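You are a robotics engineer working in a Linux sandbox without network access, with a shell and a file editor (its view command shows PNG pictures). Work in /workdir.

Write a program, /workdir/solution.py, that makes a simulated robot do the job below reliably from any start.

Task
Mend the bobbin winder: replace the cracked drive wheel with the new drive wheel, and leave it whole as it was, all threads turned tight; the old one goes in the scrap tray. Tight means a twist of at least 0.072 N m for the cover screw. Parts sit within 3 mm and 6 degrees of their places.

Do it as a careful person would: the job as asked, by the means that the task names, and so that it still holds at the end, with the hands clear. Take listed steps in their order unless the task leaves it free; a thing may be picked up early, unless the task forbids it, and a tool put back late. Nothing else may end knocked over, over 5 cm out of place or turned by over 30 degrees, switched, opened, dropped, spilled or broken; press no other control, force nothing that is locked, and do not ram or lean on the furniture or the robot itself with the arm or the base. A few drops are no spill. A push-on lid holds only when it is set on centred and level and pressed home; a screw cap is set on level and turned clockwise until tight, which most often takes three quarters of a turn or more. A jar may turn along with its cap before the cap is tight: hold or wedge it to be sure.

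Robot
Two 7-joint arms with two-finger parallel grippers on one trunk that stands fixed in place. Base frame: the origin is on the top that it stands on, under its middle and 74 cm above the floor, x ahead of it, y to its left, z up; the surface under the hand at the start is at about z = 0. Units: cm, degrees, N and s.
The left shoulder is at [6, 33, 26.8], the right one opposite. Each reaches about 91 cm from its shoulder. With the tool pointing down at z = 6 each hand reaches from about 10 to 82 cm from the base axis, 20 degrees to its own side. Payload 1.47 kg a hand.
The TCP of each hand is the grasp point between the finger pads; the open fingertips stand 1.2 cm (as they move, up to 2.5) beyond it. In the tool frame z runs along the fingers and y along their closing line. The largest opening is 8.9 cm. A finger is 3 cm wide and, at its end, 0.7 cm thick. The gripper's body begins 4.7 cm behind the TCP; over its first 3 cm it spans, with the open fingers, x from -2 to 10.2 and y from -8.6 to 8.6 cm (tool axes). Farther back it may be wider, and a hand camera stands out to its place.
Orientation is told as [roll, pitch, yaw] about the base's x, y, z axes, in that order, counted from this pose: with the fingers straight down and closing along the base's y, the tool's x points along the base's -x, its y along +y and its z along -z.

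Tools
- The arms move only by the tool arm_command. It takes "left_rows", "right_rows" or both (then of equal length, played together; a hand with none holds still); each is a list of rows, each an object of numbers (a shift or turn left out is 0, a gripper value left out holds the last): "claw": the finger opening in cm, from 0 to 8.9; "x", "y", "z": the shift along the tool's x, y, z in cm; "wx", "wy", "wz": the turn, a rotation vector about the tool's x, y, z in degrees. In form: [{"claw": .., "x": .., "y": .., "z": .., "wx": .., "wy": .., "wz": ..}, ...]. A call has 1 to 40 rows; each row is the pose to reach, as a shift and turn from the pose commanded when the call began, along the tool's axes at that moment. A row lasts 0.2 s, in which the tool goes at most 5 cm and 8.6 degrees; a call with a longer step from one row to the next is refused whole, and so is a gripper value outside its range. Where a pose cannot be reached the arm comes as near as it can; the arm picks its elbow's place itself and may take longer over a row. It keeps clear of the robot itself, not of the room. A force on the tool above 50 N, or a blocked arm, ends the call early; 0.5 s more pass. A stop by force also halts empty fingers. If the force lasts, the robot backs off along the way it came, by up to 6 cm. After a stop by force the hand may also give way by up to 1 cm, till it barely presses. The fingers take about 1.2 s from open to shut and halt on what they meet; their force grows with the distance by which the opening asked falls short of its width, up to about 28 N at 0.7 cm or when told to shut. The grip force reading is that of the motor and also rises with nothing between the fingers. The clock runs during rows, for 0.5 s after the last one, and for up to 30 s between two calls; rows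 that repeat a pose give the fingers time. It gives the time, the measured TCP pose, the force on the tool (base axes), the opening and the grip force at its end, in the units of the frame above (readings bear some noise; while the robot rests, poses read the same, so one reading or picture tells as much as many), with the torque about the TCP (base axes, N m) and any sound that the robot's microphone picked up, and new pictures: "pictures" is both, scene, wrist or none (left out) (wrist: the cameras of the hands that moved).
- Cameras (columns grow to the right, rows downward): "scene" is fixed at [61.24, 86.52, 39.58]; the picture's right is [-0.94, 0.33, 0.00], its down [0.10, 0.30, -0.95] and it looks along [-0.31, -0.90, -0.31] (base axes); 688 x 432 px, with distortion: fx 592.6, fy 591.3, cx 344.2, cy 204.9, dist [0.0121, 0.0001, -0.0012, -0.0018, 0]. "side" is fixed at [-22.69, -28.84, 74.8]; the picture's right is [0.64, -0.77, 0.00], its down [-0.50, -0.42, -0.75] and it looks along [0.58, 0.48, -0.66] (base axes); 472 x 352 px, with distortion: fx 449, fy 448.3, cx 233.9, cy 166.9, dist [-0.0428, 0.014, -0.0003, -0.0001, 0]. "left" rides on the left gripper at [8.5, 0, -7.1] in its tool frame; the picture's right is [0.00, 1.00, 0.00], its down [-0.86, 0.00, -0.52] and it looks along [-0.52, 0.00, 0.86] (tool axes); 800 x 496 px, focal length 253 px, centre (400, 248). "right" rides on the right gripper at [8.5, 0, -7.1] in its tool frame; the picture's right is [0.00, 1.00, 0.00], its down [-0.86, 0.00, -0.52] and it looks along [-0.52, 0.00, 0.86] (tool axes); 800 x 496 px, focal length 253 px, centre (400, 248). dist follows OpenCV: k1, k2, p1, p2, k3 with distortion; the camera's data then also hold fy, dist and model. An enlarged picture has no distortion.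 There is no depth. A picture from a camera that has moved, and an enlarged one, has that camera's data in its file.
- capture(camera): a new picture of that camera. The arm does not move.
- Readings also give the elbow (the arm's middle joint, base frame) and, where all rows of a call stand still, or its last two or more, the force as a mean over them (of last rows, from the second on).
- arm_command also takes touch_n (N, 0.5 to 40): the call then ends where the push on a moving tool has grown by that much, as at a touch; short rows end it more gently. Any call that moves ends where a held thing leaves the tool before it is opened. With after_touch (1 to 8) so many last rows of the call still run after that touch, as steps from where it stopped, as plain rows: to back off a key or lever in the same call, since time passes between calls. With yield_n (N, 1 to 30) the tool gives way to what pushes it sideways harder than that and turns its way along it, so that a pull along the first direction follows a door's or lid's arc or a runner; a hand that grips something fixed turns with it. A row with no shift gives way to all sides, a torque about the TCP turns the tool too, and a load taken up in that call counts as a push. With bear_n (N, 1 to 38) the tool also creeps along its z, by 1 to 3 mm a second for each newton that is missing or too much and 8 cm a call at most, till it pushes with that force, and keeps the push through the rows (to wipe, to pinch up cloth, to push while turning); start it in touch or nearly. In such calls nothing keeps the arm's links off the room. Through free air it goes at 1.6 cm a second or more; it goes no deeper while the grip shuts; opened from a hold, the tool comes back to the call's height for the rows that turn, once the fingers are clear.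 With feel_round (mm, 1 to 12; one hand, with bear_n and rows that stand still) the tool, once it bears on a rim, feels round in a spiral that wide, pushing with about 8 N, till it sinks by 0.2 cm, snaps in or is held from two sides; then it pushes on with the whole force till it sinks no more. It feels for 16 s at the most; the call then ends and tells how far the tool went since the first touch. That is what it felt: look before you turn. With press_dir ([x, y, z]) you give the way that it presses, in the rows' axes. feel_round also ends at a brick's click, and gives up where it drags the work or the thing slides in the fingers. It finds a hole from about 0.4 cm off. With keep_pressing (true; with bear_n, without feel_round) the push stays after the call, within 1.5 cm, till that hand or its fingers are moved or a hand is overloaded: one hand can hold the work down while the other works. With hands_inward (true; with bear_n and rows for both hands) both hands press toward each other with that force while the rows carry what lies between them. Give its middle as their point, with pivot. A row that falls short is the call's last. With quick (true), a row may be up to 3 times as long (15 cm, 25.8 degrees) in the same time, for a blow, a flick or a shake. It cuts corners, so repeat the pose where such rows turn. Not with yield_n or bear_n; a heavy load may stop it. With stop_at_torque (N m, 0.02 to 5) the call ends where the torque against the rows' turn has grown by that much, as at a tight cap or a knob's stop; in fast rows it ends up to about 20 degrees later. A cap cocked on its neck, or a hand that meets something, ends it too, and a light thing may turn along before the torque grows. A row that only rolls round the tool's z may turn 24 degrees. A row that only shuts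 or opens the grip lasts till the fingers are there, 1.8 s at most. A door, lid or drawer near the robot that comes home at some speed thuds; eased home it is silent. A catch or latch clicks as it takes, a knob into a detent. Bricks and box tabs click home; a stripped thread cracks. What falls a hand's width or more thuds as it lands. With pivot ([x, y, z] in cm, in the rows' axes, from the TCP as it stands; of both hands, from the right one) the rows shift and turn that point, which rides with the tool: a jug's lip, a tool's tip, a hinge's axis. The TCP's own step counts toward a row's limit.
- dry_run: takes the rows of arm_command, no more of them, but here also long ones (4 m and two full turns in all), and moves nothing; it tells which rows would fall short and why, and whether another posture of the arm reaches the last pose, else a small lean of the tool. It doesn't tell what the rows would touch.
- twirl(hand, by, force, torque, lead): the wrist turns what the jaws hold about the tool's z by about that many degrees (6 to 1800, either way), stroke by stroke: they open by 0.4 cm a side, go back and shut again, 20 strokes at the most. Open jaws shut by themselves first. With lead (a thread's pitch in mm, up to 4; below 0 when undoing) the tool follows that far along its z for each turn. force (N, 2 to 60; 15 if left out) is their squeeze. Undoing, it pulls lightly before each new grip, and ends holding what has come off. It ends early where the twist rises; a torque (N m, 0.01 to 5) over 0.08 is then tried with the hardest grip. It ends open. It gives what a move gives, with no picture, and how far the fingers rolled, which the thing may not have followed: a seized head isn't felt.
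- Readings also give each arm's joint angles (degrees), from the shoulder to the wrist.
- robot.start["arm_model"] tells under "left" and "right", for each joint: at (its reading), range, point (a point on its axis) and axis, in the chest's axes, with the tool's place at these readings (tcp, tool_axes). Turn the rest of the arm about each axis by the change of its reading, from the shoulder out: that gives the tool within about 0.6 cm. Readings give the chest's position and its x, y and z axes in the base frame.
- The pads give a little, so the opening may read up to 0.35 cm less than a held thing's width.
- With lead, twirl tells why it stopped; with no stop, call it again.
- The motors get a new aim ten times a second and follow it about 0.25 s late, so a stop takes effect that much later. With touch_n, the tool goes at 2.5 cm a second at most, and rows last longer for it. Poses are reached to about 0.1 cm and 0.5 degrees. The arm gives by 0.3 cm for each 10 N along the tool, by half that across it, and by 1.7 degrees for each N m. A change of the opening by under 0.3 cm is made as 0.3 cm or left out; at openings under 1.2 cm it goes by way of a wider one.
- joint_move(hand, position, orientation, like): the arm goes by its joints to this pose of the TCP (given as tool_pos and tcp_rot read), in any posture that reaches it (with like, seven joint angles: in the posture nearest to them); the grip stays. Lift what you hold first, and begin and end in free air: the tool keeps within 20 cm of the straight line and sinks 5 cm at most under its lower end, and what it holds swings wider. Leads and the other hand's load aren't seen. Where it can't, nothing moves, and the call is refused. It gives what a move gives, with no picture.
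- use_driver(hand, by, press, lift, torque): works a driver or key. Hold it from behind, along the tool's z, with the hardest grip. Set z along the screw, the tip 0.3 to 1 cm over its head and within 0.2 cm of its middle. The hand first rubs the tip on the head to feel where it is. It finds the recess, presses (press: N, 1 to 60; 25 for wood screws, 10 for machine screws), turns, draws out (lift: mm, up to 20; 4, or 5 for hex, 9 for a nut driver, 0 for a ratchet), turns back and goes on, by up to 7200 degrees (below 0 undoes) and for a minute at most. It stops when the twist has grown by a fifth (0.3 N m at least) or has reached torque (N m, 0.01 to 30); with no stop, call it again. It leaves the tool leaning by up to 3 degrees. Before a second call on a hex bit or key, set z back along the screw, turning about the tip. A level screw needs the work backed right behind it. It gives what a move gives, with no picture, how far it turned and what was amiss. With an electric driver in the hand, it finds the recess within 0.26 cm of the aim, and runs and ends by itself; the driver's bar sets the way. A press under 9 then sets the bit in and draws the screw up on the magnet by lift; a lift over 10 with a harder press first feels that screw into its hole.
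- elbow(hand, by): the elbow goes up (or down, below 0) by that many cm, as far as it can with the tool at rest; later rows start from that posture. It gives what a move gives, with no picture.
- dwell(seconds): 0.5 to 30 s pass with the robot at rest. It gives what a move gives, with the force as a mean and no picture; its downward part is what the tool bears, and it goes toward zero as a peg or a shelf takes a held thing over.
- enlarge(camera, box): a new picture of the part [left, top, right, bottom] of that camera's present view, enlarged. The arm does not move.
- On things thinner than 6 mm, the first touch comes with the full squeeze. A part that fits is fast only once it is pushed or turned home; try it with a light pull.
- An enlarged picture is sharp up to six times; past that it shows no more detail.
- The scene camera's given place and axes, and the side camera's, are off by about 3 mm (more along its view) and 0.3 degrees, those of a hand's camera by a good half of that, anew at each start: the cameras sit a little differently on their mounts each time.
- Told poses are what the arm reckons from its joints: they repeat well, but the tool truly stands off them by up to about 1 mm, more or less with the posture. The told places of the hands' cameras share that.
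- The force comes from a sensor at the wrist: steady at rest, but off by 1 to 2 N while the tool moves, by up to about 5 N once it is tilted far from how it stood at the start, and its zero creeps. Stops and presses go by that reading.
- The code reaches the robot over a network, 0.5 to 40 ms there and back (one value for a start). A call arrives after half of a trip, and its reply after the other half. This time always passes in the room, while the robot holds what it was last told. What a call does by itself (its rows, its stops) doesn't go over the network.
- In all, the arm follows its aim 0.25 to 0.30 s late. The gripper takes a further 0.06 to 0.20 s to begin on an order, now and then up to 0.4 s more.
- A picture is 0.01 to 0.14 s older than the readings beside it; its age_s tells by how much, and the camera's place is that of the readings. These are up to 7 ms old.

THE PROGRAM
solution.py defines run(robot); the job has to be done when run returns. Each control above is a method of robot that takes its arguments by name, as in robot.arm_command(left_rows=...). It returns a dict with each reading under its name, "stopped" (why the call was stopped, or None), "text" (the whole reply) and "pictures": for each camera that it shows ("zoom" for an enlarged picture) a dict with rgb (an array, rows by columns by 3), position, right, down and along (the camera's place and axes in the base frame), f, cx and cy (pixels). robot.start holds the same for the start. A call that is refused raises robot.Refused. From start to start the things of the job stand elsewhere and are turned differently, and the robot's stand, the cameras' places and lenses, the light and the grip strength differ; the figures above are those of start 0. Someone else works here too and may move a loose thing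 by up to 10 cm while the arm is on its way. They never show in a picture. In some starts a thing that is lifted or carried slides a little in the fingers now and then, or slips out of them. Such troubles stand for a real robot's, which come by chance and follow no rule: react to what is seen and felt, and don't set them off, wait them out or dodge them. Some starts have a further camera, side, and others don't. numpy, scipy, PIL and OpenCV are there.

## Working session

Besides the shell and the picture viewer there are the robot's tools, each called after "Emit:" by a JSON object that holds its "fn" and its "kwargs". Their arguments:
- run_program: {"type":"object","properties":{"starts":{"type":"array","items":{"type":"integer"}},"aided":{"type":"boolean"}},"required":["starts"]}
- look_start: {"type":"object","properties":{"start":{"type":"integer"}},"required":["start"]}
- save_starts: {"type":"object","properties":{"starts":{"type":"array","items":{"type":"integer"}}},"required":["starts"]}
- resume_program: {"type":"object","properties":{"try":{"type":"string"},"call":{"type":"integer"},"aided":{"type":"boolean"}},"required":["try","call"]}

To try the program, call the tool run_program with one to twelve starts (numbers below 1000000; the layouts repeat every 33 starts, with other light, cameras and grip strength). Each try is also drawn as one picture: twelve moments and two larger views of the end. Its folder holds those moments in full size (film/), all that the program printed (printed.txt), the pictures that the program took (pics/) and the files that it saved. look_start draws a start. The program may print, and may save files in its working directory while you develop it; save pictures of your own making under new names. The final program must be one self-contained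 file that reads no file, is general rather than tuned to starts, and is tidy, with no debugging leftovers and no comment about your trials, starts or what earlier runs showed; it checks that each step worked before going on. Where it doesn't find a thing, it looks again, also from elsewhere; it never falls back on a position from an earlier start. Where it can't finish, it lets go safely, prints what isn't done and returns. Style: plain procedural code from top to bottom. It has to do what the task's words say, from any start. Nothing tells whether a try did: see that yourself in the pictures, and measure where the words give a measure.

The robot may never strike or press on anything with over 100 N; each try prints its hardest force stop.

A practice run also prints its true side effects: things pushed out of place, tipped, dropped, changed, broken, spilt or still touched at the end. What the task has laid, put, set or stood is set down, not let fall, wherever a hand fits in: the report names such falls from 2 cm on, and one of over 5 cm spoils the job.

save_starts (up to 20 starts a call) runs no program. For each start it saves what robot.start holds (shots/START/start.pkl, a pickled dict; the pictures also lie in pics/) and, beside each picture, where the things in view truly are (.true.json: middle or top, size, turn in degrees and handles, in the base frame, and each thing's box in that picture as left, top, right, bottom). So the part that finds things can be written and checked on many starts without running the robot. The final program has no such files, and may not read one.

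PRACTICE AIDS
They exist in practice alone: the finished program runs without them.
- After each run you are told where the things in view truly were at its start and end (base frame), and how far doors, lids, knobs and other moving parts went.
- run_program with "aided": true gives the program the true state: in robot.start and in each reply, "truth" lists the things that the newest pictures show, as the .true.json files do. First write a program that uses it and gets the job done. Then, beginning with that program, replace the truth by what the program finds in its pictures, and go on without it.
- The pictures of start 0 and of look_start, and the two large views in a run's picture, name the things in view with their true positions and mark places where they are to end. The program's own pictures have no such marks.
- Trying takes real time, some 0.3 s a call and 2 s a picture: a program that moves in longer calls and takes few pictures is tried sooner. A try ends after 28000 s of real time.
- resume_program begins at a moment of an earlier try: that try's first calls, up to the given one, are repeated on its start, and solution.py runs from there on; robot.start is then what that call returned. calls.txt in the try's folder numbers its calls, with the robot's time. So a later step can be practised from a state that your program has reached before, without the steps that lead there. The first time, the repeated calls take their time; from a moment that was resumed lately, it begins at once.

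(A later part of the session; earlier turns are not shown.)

View /workdir/v/scene0.png

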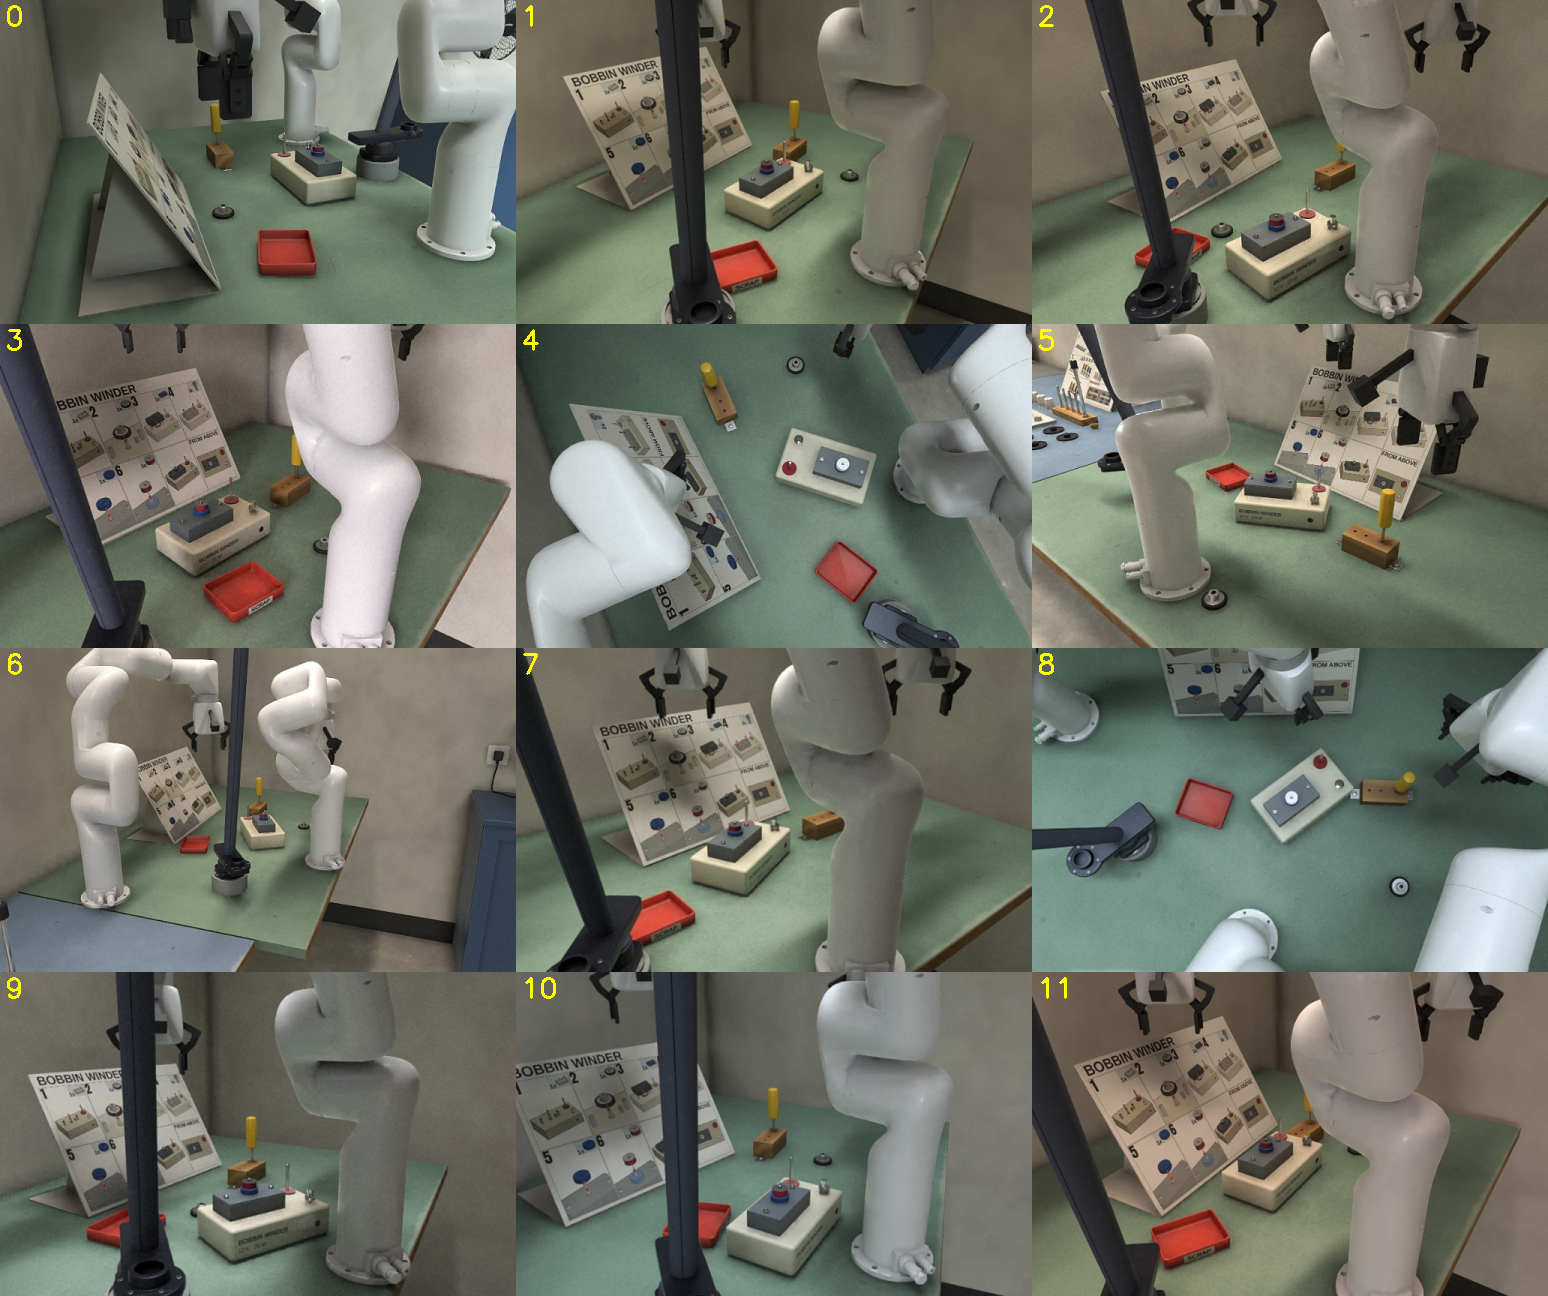

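```bash
cd /workdir; cat > survey2.py <<'E'
import json,glob,pickle,os
for s in sorted(int(x) for x in os.listdir('shots')):
    T={}
    for f in glob.glob(f'shots/{s}/pics/*.true.json'):
        for t in json.load(open(f))['things']:
            T[t['name']]=t
    if not os.path.exists(f'shots/{s}/start.pkl'): continue
    d=pickle.load(open(f'shots/{s}/start.pkl','rb'))
    def g(n):
        t=T.get(n)
        if not t: return '      --       '
        c=t.get('centre',t.get('top')); return '%5.1f %5.1f %4.0f'%(c[0],c[1],t['yaw'])
    print('%2d'%s,len(d['pictures']),'W',g('bobbin winder'),'|N',g('new drive wheel'),'|T',g('scrap'),'|L',g('leaflet'),'|D',g('cross screwdriver'), set(T)-{'bobbin winder','new drive wheel','wheel cover','bobbin','cover screw','bobbin collar','scrap','leaflet','scrap tray','cross screwdriver'} or '', [round(x) for x in d['left_tool_pos']+d['right_tool_pos']])
E
python3 survey2.py
```

```text
 0 4 W  18.6   1.2  -88 |N  41.3   9.1   -4 |T  35.8  27.7 -109 |L  56.7  11.9  -93 |D  34.1 -24.1  -90  [49, 41, 30, 46, -1, 34]
 1 4 W  31.4 -21.0  -55 |N  36.6 -41.3 -155 |T  11.2  -7.8  -83 |L  57.1  -1.5  -51 |D  53.9 -33.4  -47  [45, -9, 28, 39, -51, 35]
 2 4 W  14.2 -17.8  -50 |N  24.4  -4.5 -119 |T  16.5   3.5  -30 |L  49.7   3.1  -35 |D  49.2 -31.6  -45  [38, -7, 36, 39, -51, 30]
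 3 4 W  31.3 -11.2  -47 |N  28.4 -32.7   72 |T  15.6 -16.6  -53 |L  51.2   4.9  -44 |D  51.9 -30.0  -41  [46, 0, 36, 46, -45, 34]
 4 4 W  26.6 -24.9    7 |N  43.4 -45.5  -72 |T  12.9  -6.0  -13 |L  51.4  -1.7  -37 |D  57.4 -30.6  -41  [46, -1, 32, 33, -44, 28]
 5 4 W  29.6 -14.6  -23 |N  12.5 -40.7  105 |T  18.8   5.2  -63 |L  51.2  -0.8  -58 |D  44.9 -35.2  -52  [46, 2, 31, 41, -51, 30]
 6 4 W  31.5 -20.8   -6 |N  36.5 -39.7  -48 |T  31.4   3.1  -20 |L  58.2   4.4  -38 |D  59.7 -30.0  -39  [39, -5, 33, 29, -41, 27]
 7 4 W  34.6 -14.1  -24 |N  26.5 -37.1 -106 |T  15.3  -1.0  -49 |L  54.8  -2.1  -44 |D  52.8 -33.6  -51  [46, -2, 29, 41, -47, 31]
 8 4 W  34.6 -17.0   -3 |N  38.2 -45.8   40 |T  16.9  -3.8  -58 |L  47.0  11.9  -39 |D  51.2 -29.6  -42  [39, -6, 31, 55, -33, 31]
 9 4 W  20.2 -21.0  -74 |N  32.8 -12.4   27 |T  28.2   1.5  137 |L  57.4  -1.3  -49 |D  52.0 -28.2  -45  [39, -5, 28, 38, -41, 31]
10 4 W  17.1 -19.7  -49 |N  42.1 -38.2 -156 |T  24.1  -5.8  -30 |L  50.7   2.9  -59 |D  54.9 -30.6  -40  [46, -1, 34, 43, -47, 33]
11 4 W  37.0 -19.7  -36 |N  47.0 -39.3   64 |T  19.2  -4.5  -66 |L  48.9  -2.3  -34 |D  53.9 -29.1  -40  [46, -1, 30, 37, -52, 30]
12 4 W  32.9 -13.7   -4 |N  40.5 -38.9 -108 |T  16.5  -2.0  -27 |L  52.5   9.0  -30 |D  52.3 -24.5  -38  [46, -2, 34, 35, -31, 37]
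13 4 W  22.1 -15.9  -83 |N  -0.2 -18.2  -47 |T  13.0   2.7  -66 |L  45.0 -25.6  -96 |D  25.2 -40.6  -85  [32, -5, 37, 40, -50, 27]
14 4 W  23.5  -8.6   -2 |N  26.7 -28.1 -121 |T  11.4  14.0  -82 |L  44.6   3.1  -47 |D  42.5 -24.9  -46  [53, 4, 29, 39, -26, 30]
15 4 W  24.1 -23.5   11 |N  29.3 -44.9   14 |T   9.3 -11.3  -47 |L  44.3   7.7  -54 |D  52.9 -29.9  -38  [46, -2, 28, 39, -44, 29]
16 4 W  20.0 -18.9  -92 |N  35.0 -32.3   44 |T  26.7   8.9  -70 |L  54.6  -9.0  -42 |D  50.2 -32.8  -51  [53, -2, 27, 39, -51, 29]
18 4 W  27.3 -23.9 -105 |N   9.7 -16.5  -28 |T  20.9  -2.6   34 |L  49.9 -17.9  -90 |D  24.0 -46.9  -89  [46, -1, 36, 34, -50, 37]
20 4 W  14.0   6.9  -82 |N  18.9 -16.9  166 |T  29.3  24.6  -82 |L  55.3  -1.8  -74 |D  38.2 -24.0  -85  [38, 51, 33, 46, 0, 29]
21 4 W  25.3 -22.8 -128 |N  13.9 -39.6  129 |T  20.7   0.0  -59 |L  50.2 -20.4  -99 |D  24.1 -46.7  -91  [46, -3, 26, 42, -49, 32]
22 4 W  20.1 -17.4  -63 |N       --        |T  18.8   3.2  -63 |L  47.0 -10.6 -103 |D  27.5 -44.7  -84  [45, -9, 28, 38, -39, 31]
23 4 W  32.5 -20.4  -15 |N  30.4 -39.7   95 |T  15.1  -3.6  -82 |L  50.1   0.1  -50 |D  51.9 -35.7  -46  [32, -5, 37, 44, -46, 28]
24 4 W  13.3  -5.5  -84 |N  26.8 -42.0    6 |T  36.6  -8.8 -161 |L  61.0 -12.9  -94 |D  37.9 -42.7  -84  [61, 10, 27, 42, -29, 26]
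25 4 W  26.2 -22.7  -91 |N  40.9 -39.8 -127 |T  15.2  -1.9  -12 |L  50.7  -9.5  -50 |D  51.1 -30.9  -42  [46, -8, 29, 35, -54, 36]
26 4 W  31.2 -15.1  -64 |N  14.4 -12.4  126 |T  17.3   8.5  -52 |L  53.1  -9.2  -83 |D  30.3 -42.5  -84  [32, 3, 37, 47, -47, 33]
27 4 W  33.6  -5.0  -44 |N  13.3 -15.9  -30 |T  13.7  10.1  -16 |L  56.3   4.5  -41 |D  51.6 -27.5  -45  [37, 13, 35, 44, -23, 33]
28 4 W  23.9 -16.6  -64 |N  32.0 -34.6  -85 |T  18.5   6.8  -56 |L  50.7  -8.9  -95 |D  26.0 -45.1  -88  [46, -3, 29, 36, -45, 34]
29 4 W  22.9 -14.8  -17 |N  16.7 -31.3 -167 |T  12.3   9.3  -66 |L  50.7  -2.8  -60 |D  49.9 -27.4  -46  [32, -3, 37, 35, -54, 35]
30 4 W  18.7  -0.3  -48 |N   2.3 -14.5 -156 |T  26.2  25.3  -79 |L  49.9  12.7 -100 |D  31.4 -19.7  -85  [52, 37, 26, 39, -7, 32]
31 4 W  23.6 -19.5  -99 |N  28.4 -38.7   54 |T  14.7   6.2  -65 |L  49.4  -5.0  -60 |D  48.3 -32.7  -51  [32, -3, 37, 43, -47, 27]
32 4 W  23.7 -20.1  -96 |N  44.8 -17.6  -48 |T  23.4   9.6  -59 |L  59.4  -7.5  -55 |D  52.3 -31.7  -48  [39, -5, 30, 36, -39, 36]
50 4 W  15.1 -19.0  -25 |N  35.4 -14.0  -37 |T  21.1   5.4   44 |L  48.8   3.6  -55 |D  46.7 -30.5  -51  [46, -1, 26, 42, -45, 37]
```

```bash
cd /workdir; cat > lib0.py <<'E'
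import numpy as np, cv2
from scipy.spatial.transform import Rotation as Rot
R0=np.diag([-1.,1.,-1.])
def rot_of(rpy): return Rot.from_euler('xyz',rpy,degrees=True).as_matrix()@R0
class S: pass
st=S()
def upd(r):
    st.r=r; return r
def pose(h):
    return np.array(st.r[h+'_tool_pos'],float), rot_of(st.r[h+'_tcp_rot'])
def move(robot,h,p,R,claw=None,step=4.0,ang=8.0,hold=0,**kw):
    p0,Ra=pose(h)
    d=Ra.T@(np.array(p,float)-p0); w=Rot.from_matrix(Ra.T@R).as_rotvec(degrees=True)
    n=int(max(1,np.ceil(np.linalg.norm(d)/step),np.ceil(np.linalg.norm(w)/ang)))
    rows=[]
    for i in list(range(1,n+1))+[n]*hold:
        t=i/n
        row=dict(zip(['x','y','z','wx','wy','wz'],map(float,list(d*t)+list(w*t))))
        if claw is not None: row['claw']=claw
        rows.append(row)
    r=upd(robot.arm_command(**{h+'_rows':rows},**kw))
    print('move',np.round(p,2),'->',r[h+'_tool_pos'],r[h+'_tcp_rot'],r['stopped'],r[h+'_joint angles'])
    return r
def save(name,pic):
    import pickle
    cv2.imwrite(name+'.png',cv2.cvtColor(pic['rgb'],cv2.COLOR_RGB2BGR))
    pickle.dump(pic,open(name+'.pkl','wb'))
E
cat lib0.py > solution.py; cat >> solution.py <<'E'
def run(robot):
    upd(robot.start)
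    print(robot.start['truth'])
    r=robot.enlarge(camera='side',box=[220,25,435,230]); print(r['text']); save('leaf_side',r['pictures']['zoom'])
    h='right'
    move(robot,h,[32,-1,30],rot_of([0,0,0]))
    move(robot,h,[30,10,28],rot_of([0,-25,0]))
    r=robot.capture(camera=h); save('leaf0',r['pictures'][h])
    r=robot.enlarge(camera=h,box=[230,130,400,300]); save('leaf1',r['pictures']['zoom'])
    r=robot.enlarge(camera=h,box=[400,130,570,300]); save('leaf2',r['pictures']['zoom'])
    move(robot,h,[26,2,22],rot_of([0,0,0]))
    r=robot.capture(camera=h); save('w0',r['pictures'][h]); print(r['text'])
    move(robot,h,[18.5,4.2,14],rot_of([0,0,0]))
    r=robot.capture(camera=h); save('w1',r['pictures'][h])
    r=robot.enlarge(camera=h,box=[300,150,500,350]); save('w2',r['pictures']['zoom']); print({k:v for k,v in r['pictures']['zoom'].items() if k!='rgb'}, r['pictures']['zoom']['rgb'].shape)
    print(r['text'])
E
```

```text
(no output)
```

Emit:
{"fn": "run_program", "kwargs": {"starts": [0], "aided": true}}

```text
start 0: the program ran to its end; ended at 7 s after 11 calls; force stops 0; side effects: none; picture: runs/003_start0/film.png
truly, at the start (base frame, cm): bobbin winder middle [18.6, 1.2, 5.5], turned -88.0 degrees; new drive wheel middle [41.3, 9.1, 1.1], turned -4.0 degrees; wheel cover middle [18.5, 4.2, 6.9], turned -88.0 degrees; bobbin middle [18.5, 4.2, 10.0], turned -88.0 degrees; cover screw middle [18.4, 8.6, 8.0], turned -88.0 degrees; bobbin collar middle [18.5, 4.2, 9.0], turned -88.0 degrees; scrap top [35.8, 27.7, 0.4], turned -109.0 degrees; leaflet middle [56.7, 11.9, 13.3], turned -93.0 degrees; scrap tray middle [35.8, 27.7, 1.1], turned -109.0 degrees; cross screwdriver middle [34.1, -24.1, 7.8], turned -90.0 degrees
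truly, at the end (base frame, cm): bobbin winder middle [18.6, 1.2, 5.5], turned -88.0 degrees; new drive wheel middle [41.3, 9.1, 1.1], turned -4.0 degrees; wheel cover middle [18.5, 4.2, 6.9], turned -88.0 degrees; bobbin middle [18.5, 4.2, 10.0], turned -88.0 degrees; cover screw middle [18.4, 8.6, 8.0], turned -88.0 degrees; cover screw middle [18.6, -0.2, 8.0], turned -88.0 degrees; bobbin collar middle [18.5, 4.2, 9.0], turned -88.0 degrees; scrap top [35.8, 27.7, 0.4], turned -109.0 degrees; scrap tray middle [35.8, 27.7, 1.1], turned -109.0 degrees; cross screwdriver middle [34.1, -24.1, 7.8], turned -90.0 degrees; leaflet middle [56.7, 11.9, 13.3], turned -93.0 degrees
[{'name': 'bobbin winder', 'centre': [18.6, 1.2, 5.5], 'size': [20.0, 12.0, 11.0], 'yaw': -88.0, 'tilt': 0, 'foot_top_z': [0.0, 11.0]}, {'name': 'new drive wheel', 'centre': [41.3, 9.1, 1.1], 'size': [4.4, 4.4, 2.1], 'yaw': -4.0, 'tilt': 0, 'foot_top_z': [0.0, 2.1]}, {'name': 'wheel cover', 'centre': [18.5, 4.2, 6.9], 'size': [10.8, 5.8, 2.9], 'yaw': -88.0, 'tilt': 0, 'foot_top_z': [5.5, 8.4]}, {'name': 'bobbin', 'centre': [18.5, 4.2, 10.0], 'size': [2.6, 2.4, 1.1], 'yaw': -88.0, 'tilt': 0, 'foot_top_z': [9.4, 10.5]}, {'name': 'cover screw', 'centre': [18.4, 8.6, 8.0], 'size': [0.9, 0.9, 1.6], 'yaw': -88.0, 'tilt': 0, 'foot_top_z': [7.2, 8.8]}, {'name': 'bobbin collar', 'centre': [18.5, 4.2, 9.0], 'size': [3.0, 2.9, 0.9], 'yaw': -88.0, 'tilt': 0, 'foot_top_z': [8.5, 9.4]}, {'name': 'scrap', 'top': [35.8, 27.7, 0.4], 'size': [10.4, 8.4], 'yaw': -109.0}, {'name': 'leaflet', 'centre': [56.7, 11.9, 13.3], 'size': [42.0, 19.3, 26.5], 'yaw': -93.0, 'tilt': 0, 'foot_top_z': [0.0, 26.5]}, {'name': 'scrap tray', 'centre': [35.8, 27.7, 1.1], 'size': [11.0, 9.0, 2.2], 'yaw': -109.0, 'tilt': 0, 'foot_top_z':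 [0.0, 2.2]}, {'name': 'cross screwdriver', 'centre': [34.1, -24.1, 7.8], 'size': [2.6, 2.6, 14.6], 'yaw': -90.0, 'tilt': 1, 'foot_top_z': [0.5, 15.1]}]
1.69 times; it has an f, cx and cy of its own
move [32 -1 30] -> [31.98, -1.0, 30.02] [0.0, -0.2, -0.1] None [32.2, -13.7, 16.8, 118.8, 3.9, 74.3, -132.4]
move [30 10 28] -> [30.01, 9.95, 27.99] [0.1, -24.8, -0.1] None [35.5, -5.1, 33.4, 117.8, -23.6, 59.4, -100.0]
move [26  2 22] -> [25.97, 2.12, 22.05] [-0.1, -0.2, 0.2] None [36.4, -13.0, 22.7, 130.9, 5.4, 61.2, -124.2]
taken
move [18.5  4.2 14. ] -> [18.42, 4.19, 14.02] [-0.1, 0.2, 0.1] None [41.0, -8.5, 30.2, 140.5, 6.0, 47.2, -113.4]
{'position': array([ 9.99,  4.22, 21.27]), 'right': array([-0.0027,  1.    , -0.0026]), 'down': array([0.8578, 0.0036, 0.5139]), 'along': array([ 5.140e-01, -8.000e-04, -8.578e-01]), 'f': 627.9, 'cx': 400.0, 'cy': 243.0, 'age_s': 0.032} (496, 800, 3)
2.48 times; it has an f, cx and cy of its own
```

```bash
cd /workdir; ls -R runs/003_start0; cat runs/003_start0/calls.txt
```

```text
runs/003_start0:
calls.txt
film
film.png
leaf0.pkl
leaf0.png
leaf1.pkl
leaf1.png
leaf2.pkl
leaf2.png
leaf_side.pkl
leaf_side.png
pics
printed.txt
solution.py
w0.pkl
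w0.png
w1.pkl
w1.png
w2.pkl
w2.png

runs/003_start0/film:
00_0s.png
01_0s.png
02_0s.png
03_6s.png
04_6s.png
05_6s.png
06_6s.png
07_6s.png
08_6s.png
09_7s.png
10_7s.png
11_7s.png

runs/003_start0/pics:
000_left.json
000_left.png
000_right.json
000_right.png
000_scene.json
000_scene.png
000_side.json
000_side.png
001_zoom.json
001_zoom.png
004_right.json
004_right.png
005_zoom.json
005_zoom.png
006_zoom.json
006_zoom.png
009_right.json
009_right.png
011_right.json
011_right.png
012_zoom.json
012_zoom.png
1 0.1 s enlarge
2 1.4 s arm_command
3 3.5 s arm_command
4 3.5 s capture
5 3.6 s enlarge
6 3.6 s enlarge
7 5.8 s arm_command
8 5.8 s capture
9 7.0 s arm_command
10 7.0 s capture
11 7.0 s enlarge
```

View /workdir/runs/003_start0/leaf0.png

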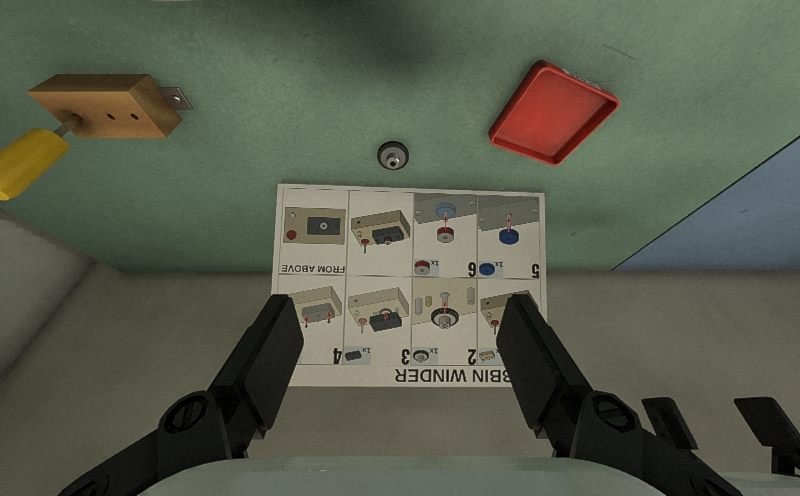

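View /workdir/runs/003_start0/w2.png

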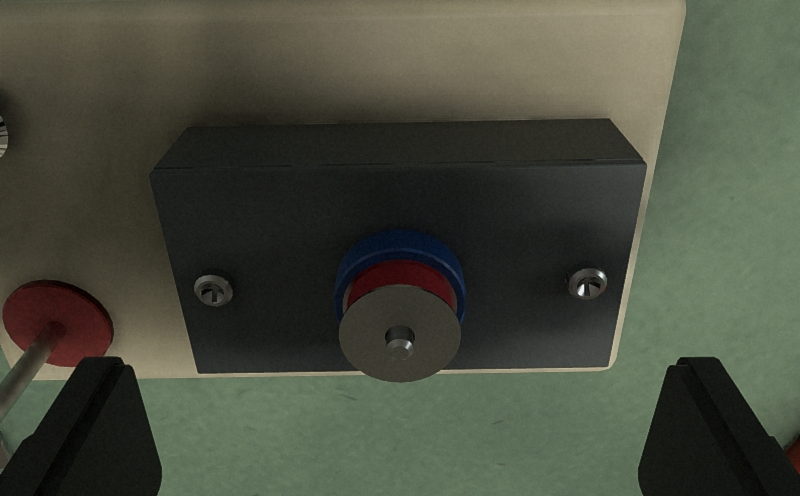

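```bash
cd /workdir; python3 -c "
import cv2,numpy as np
a=cv2.imread('runs/003_start0/leaf1.png');b=cv2.imread('runs/003_start0/leaf2.png');c=cv2.imread('runs/003_start0/leaf_side.png')
print(a.shape,c.shape)
cv2.imwrite('v/a.png',np.vstack([np.hstack([b[::-1,::-1],a[::-1,::-1]]),np.pad(cv2.resize(c,None,fx=2,fy=2,interpolation=cv2.INTER_CUBIC),((0,0),(0,1600-c.shape[1]*2),(0,0)))]))
"
```

```text
(496, 800, 3) (351, 472, 3)
```

View /workdir/v/a.png

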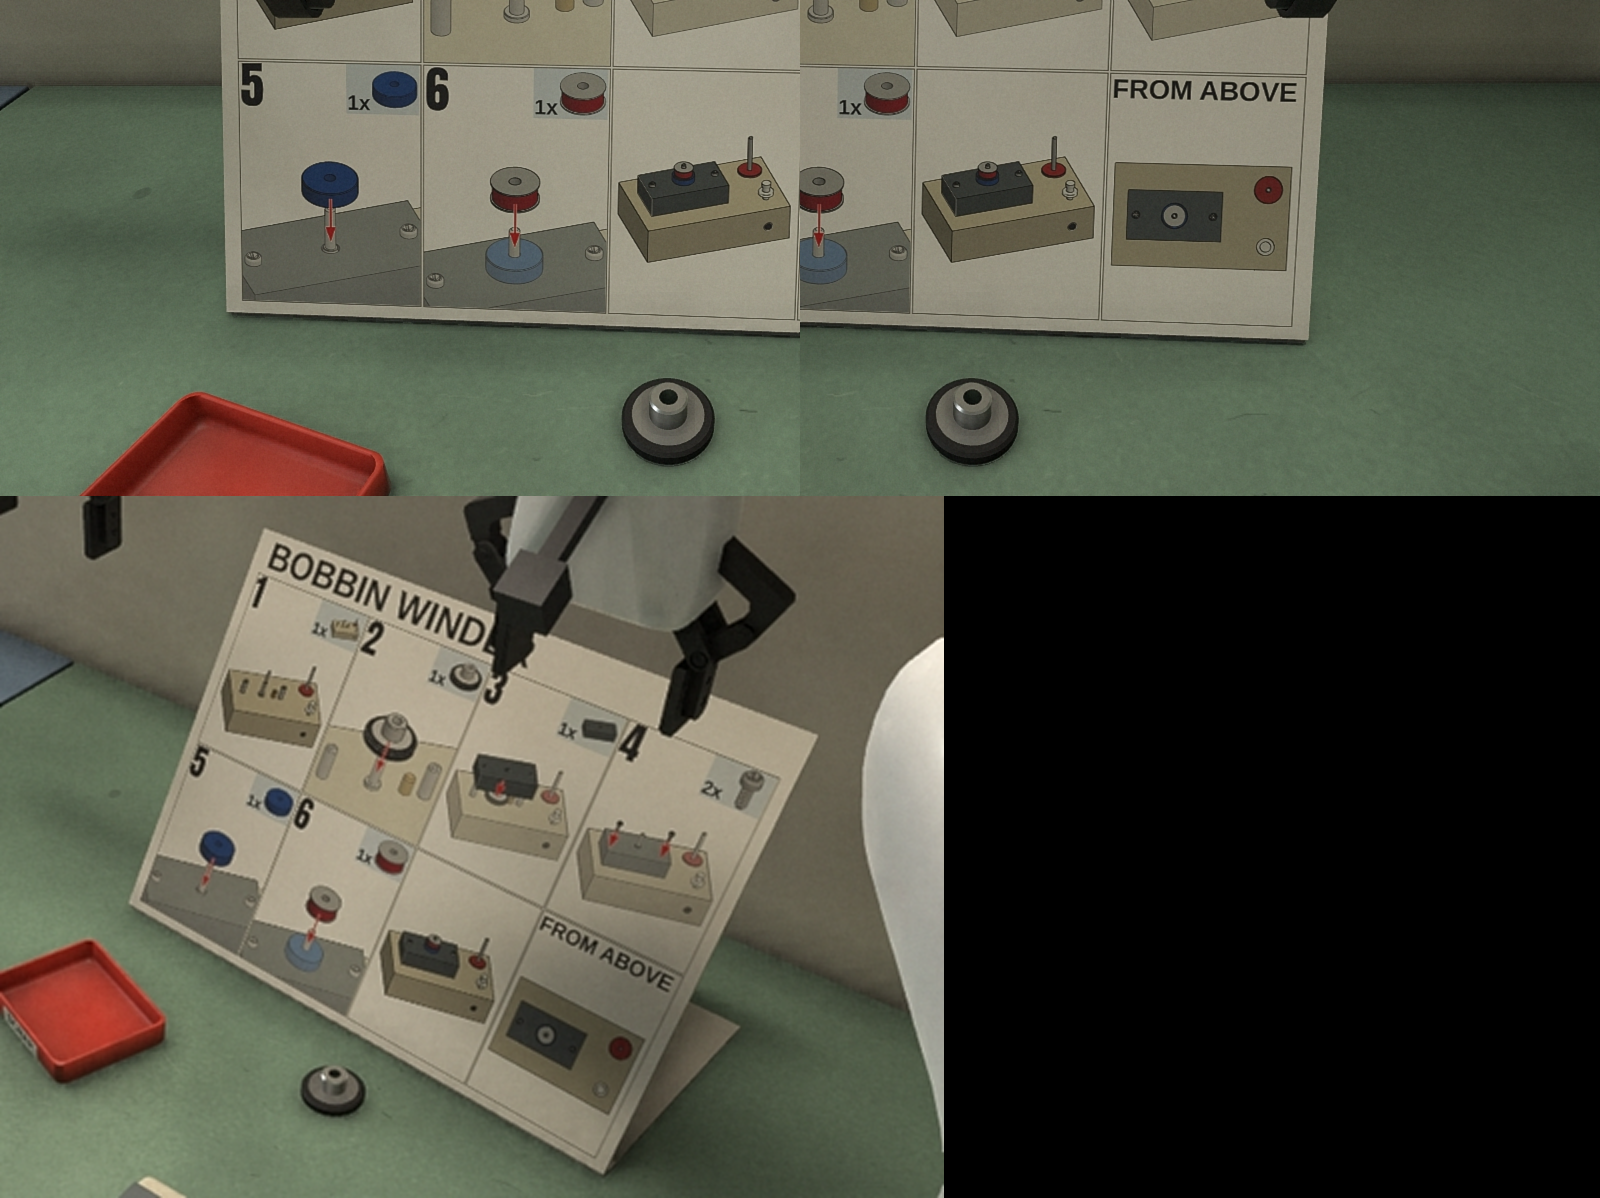

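```bash
cd /workdir; cat > camchk.py <<'E'
from lib0 import *
import pickle,os
np.set_printoptions(precision=3,suppress=True,linewidth=200)
for s in [0,1,2,3,4,5,6,7,50]:
    d=pickle.load(open(f'shots/{s}/start.pkl','rb'))
    for h in ['left','right']:
        p=np.array(d[h+'_tool_pos']);R=rot_of(d[h+'_tcp_rot']);c=d['pictures'][h]
        print(s,h,R.T@(c['position']-p),R.T@c['right'],R.T@c['along'],c['f'],c['cx'],c['cy'],c['rgb'].shape,c.get('dist'), d['pictures']['scene']['rgb'].shape, d['arm_model'][h]['point'][0])
E
python3 camchk.py; python3 - <<'E'
import cv2,numpy as np,pickle
ims=[]
for s in [5,13,21,29,30,2]:
    d=pickle.load(open(f'/workdir/shots/{s}/start.pkl','rb'))
    r=[cv2.resize(cv2.cvtColor(d['pictures'][c]['rgb'],cv2.COLOR_RGB2BGR),(400,270),interpolation=cv2.INTER_AREA) for c in ['scene','side','left','right']]
    ims.append(np.hstack(r))
cv2.imwrite('/workdir/v/a.png',np.vstack(ims))
E
```

```text
0 left [ 8.61  0.   -7.03] [-0.001  1.    -0.   ] [-0.517 -0.     0.856] 253.2 400.0 248.0 (496, 800, 3) None (432, 688, 3) [6.0, 33.0, 0.0]
0 right [ 8.48   0.055 -7.28 ] [0.001 1.    0.001] [-0.518 -0.     0.856] 253.2 400.0 248.0 (496, 800, 3) None (432, 688, 3) [6.0, -33.0, 0.0]
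1 left [ 8.6    0.005 -7.02 ] [-0.001  1.    -0.001] [-0.519 -0.     0.855] 253.2 400.0 248.0 (496, 800, 3) None (432, 688, 3) [6.0, 33.0, 0.0]
1 right [ 8.468  0.055 -7.225] [-0.001  1.     0.   ] [-0.519 -0.001  0.855] 253.2 400.0 248.0 (496, 800, 3) None (432, 688, 3) [6.0, -33.0, 0.0]
2 left [ 8.6    0.007 -7.02 ] [0. 1. 0.] [-0.517 -0.     0.856] 253.2 400.0 248.0 (496, 800, 3) None (432, 688, 3) [6.0, 33.0, 0.0]
2 right [ 8.47   0.035 -7.25 ] [-0.     1.    -0.001] [-0.518  0.001  0.855] 253.2 400.0 248.0 (496, 800, 3) None (432, 688, 3) [6.0, -33.0, 0.0]
3 left [ 8.61   0.003 -7.05 ] [0.001 1.    0.002] [-0.517 -0.002  0.856] 253.2 400.0 248.0 (496, 800, 3) None (432, 688, 3) [6.0, 33.0, 0.0]
3 right [ 8.483  0.05  -7.245] [0.    1.    0.002] [-0.517 -0.001  0.856] 253.2 400.0 248.0 (496, 800, 3) None (432, 688, 3) [6.0, -33.0, 0.0]
4 left [ 8.6   -0.022 -7.03 ] [0.001 1.    0.   ] [-0.516  0.     0.856] 253.2 400.0 248.0 (496, 800, 3) None (432, 688, 3) [6.0, 33.0, 0.0]
4 right [ 8.48   0.053 -7.26 ] [0.001 1.    0.001] [-0.516 -0.     0.857] 253.2 400.0 248.0 (496, 800, 3) None (432, 688, 3) [6.0, -33.0, 0.0]
5 left [ 8.59 -0.02 -7.02] [-0.002  1.    -0.001] [-0.515  0.     0.857] 253.2 400.0 248.0 (496, 800, 3) None (432, 688, 3) [6.0, 33.0, 0.0]
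5 right [ 8.49  0.07 -7.27] [-0.003  1.    -0.   ] [-0.516 -0.001  0.857] 253.2 400.0 248.0 (496, 800, 3) None (432, 688, 3) [6.0, -33.0, 0.0]
6 left [ 8.608  0.01  -7.035] [0. 1. 0.] [-0.517 -0.     0.856] 253.2 400.0 248.0 (496, 800, 3) None (432, 688, 3) [6.0, 33.0, 0.0]
6 right [ 8.497  0.045 -7.245] [0.001 1.    0.001] [-0.517 -0.     0.856] 253.2 400.0 248.0 (496, 800, 3) None (432, 688, 3) [6.0, -33.0, 0.0]
7 left [ 8.6  -0.02 -7.02] [-0.002  1.     0.   ] [-0.517 -0.001  0.856] 253.2 400.0 248.0 (496, 800, 3) None (432, 688, 3) [6.0, 33.0, 0.0]
7 right [ 8.48  0.04 -7.21] [-0.003  1.    -0.   ] [-0.518 -0.001  0.856] 253.2 400.0 248.0 (496, 800, 3) None (432, 688, 3) [6.0, -33.0, 0.0]
50 left [ 8.6   0.   -7.05] [-0.002  1.    -0.   ] [-0.516 -0.001  0.856] 253.2 400.0 248.0 (496, 800, 3) None (432, 688, 3) [6.0, 33.0, 0.0]
50 right [ 8.483  0.03  -7.255] [-0.001  1.    -0.   ] [-0.517 -0.001  0.856] 253.2 400.0 248.0 (496, 800, 3) None (432, 688, 3) [6.0, -33.0, 0.0]
```

View /workdir/v/a.png

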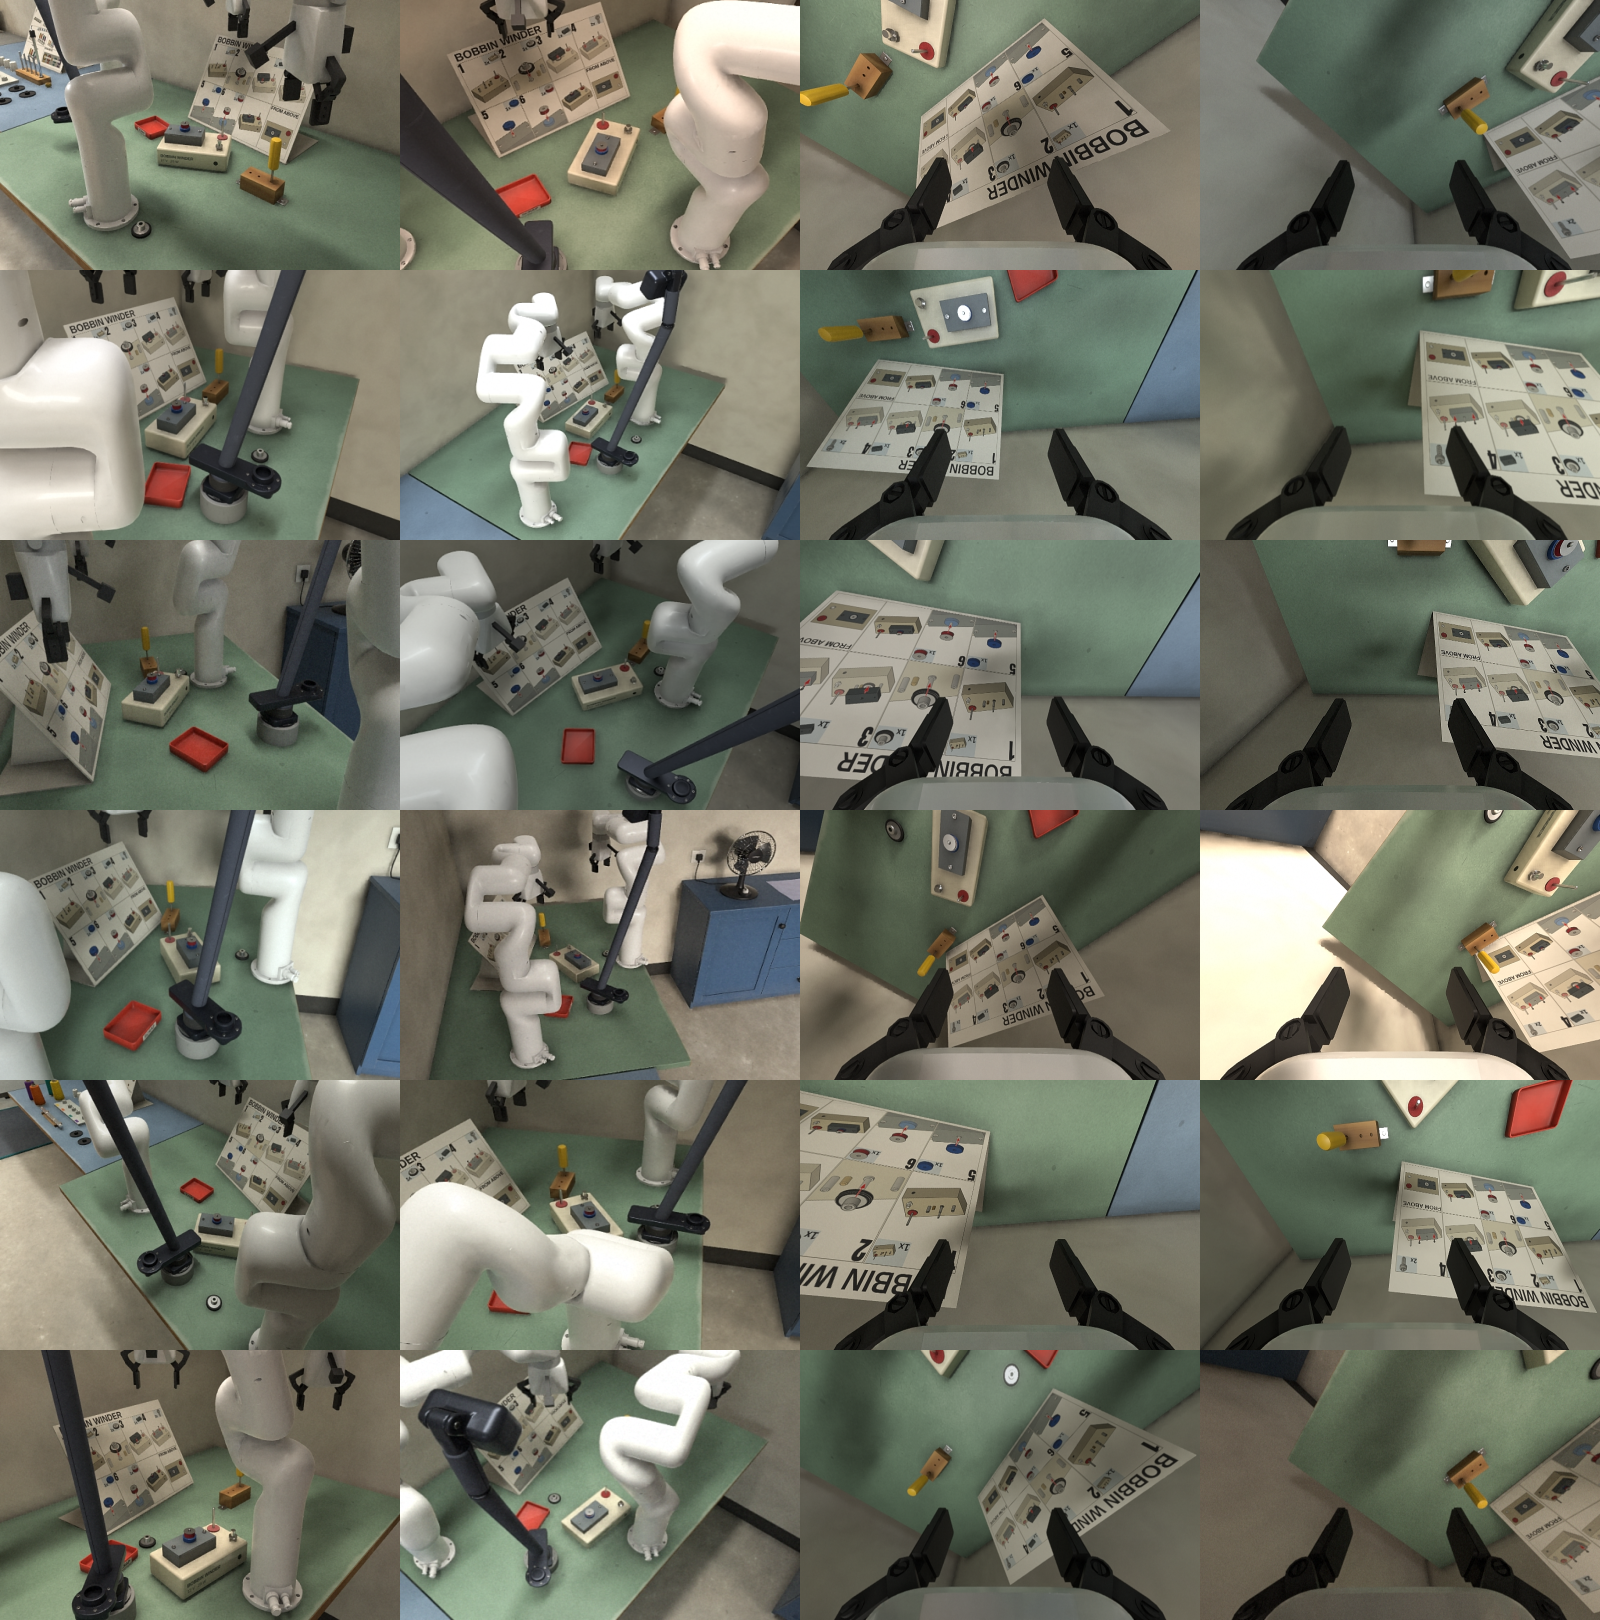

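```bash
cd /workdir; cat >> lib0.py <<'E'
def tip(w): return 1.2+np.sqrt(5.5**2-(3.5465-(8.89-w)/2)**2)-4.2039
def info(h,tag=''):
    r=st.r
    print('   ',tag,'t',r['time_s'],'pos',r[h+'_tool_pos'],r[h+'_tcp_rot'],'F',r[h+'_ft_force'],'T',r[h+'_wrist_torque'],'w',r[h+'_width'],'g',r[h+'_finger_force'],r['stopped'],r.get('sound',''))
def claw(robot,h,w,n=2):
    upd(robot.arm_command(**{h+'_rows':[{'claw':w}]*n})); info(h,'claw %.2f'%w)
def zoom(robot,h,name,box):
    r=robot.enlarge(camera=h,box=box); pic=r['pictures']['zoom']; pic['state']={k:v for k,v in st.r.items() if k.startswith(h)}; save(name,pic); return pic
def cap(robot,h,name):
    r=robot.capture(camera=h); pic=r['pictures'][h]; pic['state']={k:v for k,v in st.r.items() if k.startswith(h)}; save(name,pic); return r
def truth(robot,cam='side'):
    r=robot.capture(camera=cam)
    for t in r['truth']:
        if t['name'] not in('leaflet','scrap','scrap tray'): print('      ',t['name'],t.get('centre'),t['size'],t['yaw'],t.get('tilt'),t.get('foot_top_z'))
def mv(robot,h,p,R,**kw):
    p0,Ra=pose(h)
    d=Ra.T@(np.array(p,float)-p0); w=Rot.from_matrix(Ra.T@R).as_rotvec(degrees=True)
    step=kw.pop('step',4.0); cl=kw.pop('claw',None); hold=kw.pop('hold',0)
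    n=int(max(1,np.ceil(np.linalg.norm(d)/step),np.ceil(np.linalg.norm(w)/8)))
    rows=[]
    for i in list(range(1,n+1))+[n]*hold:
        t=i/n
        row=dict(zip(['x','y','z','wx','wy','wz'],map(float,list(d*t)+list(w*t))))
        if cl is not None: row['claw']=cl
        rows.append(row)
    upd(robot.arm_command(**{h+'_rows':rows},**kw)); info(h,'mv '+str(np.round(p,2)))
    return st.r
E
cat lib0.py > solution.py; cat >> solution.py <<'E'
def run(robot):
    upd(robot.start)
    h='right'; R=rot_of([0,0,0])
    mv(robot,h,[30,0,30],R)
    for i,(p,yaw) in enumerate([([18.5,4.2,16],0),([18.5,4.2,16],60),([18.5,4.2,16],-60)]):
        mv(robot,h,p,rot_of([0,0,yaw]))
        zoom(robot,h,f'g{i}',[300,200,500,324])
    mv(robot,h,[18.5,4.2,16],R,claw=4.5)
    zb=9.55+tip(2.4)
    mv(robot,h,[18.5,4.2,zb],R,touch_n=3,step=1)
    zoom(robot,h,'b0',[320,210,480,310])
    claw(robot,h,2.0)
    zoom(robot,h,'b1',[320,210,480,310])
    for dz in [0.1,0.2,0.4,0.8,1.5,3]:
        mv(robot,h,[18.5,4.2,zb+dz],R,hold=2)
    zoom(robot,h,'b2',[320,210,480,310])
    truth(robot)
    mv(robot,h,[31,9,zb+3],R)
    mv(robot,h,[31,9,4],R)
    mv(robot,h,[31,9,2],R,touch_n=3,step=0.3)
    zoom(robot,h,'b3',[320,210,480,310])
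    claw(robot,h,4.5)
    mv(robot,h,[31,9,16],R)
    mv(robot,h,[18.5,4.2,16],R)
    zc=8.6+tip(2.9)
    mv(robot,h,[18.5,4.2,zc],R,touch_n=3,step=1)
    zoom(robot,h,'c0',[320,210,480,310])
    claw(robot,h,2.5)
    zoom(robot,h,'c1',[320,210,480,310])
    for dz in [0.1,0.2,0.4,0.8,1.5,4]:
        mv(robot,h,[18.5,4.2,zc+dz],R,hold=2)
    zoom(robot,h,'c2',[320,210,480,310])
    truth(robot)
    mv(robot,h,[31,2,zc+4],R)
    mv(robot,h,[31,2,4],R)
    mv(robot,h,[31,2,2],R,touch_n=3,step=0.3)
    claw(robot,h,4.5)
    mv(robot,h,[31,2,22],R)
    truth(robot)
E
```

```text
(no output)
```

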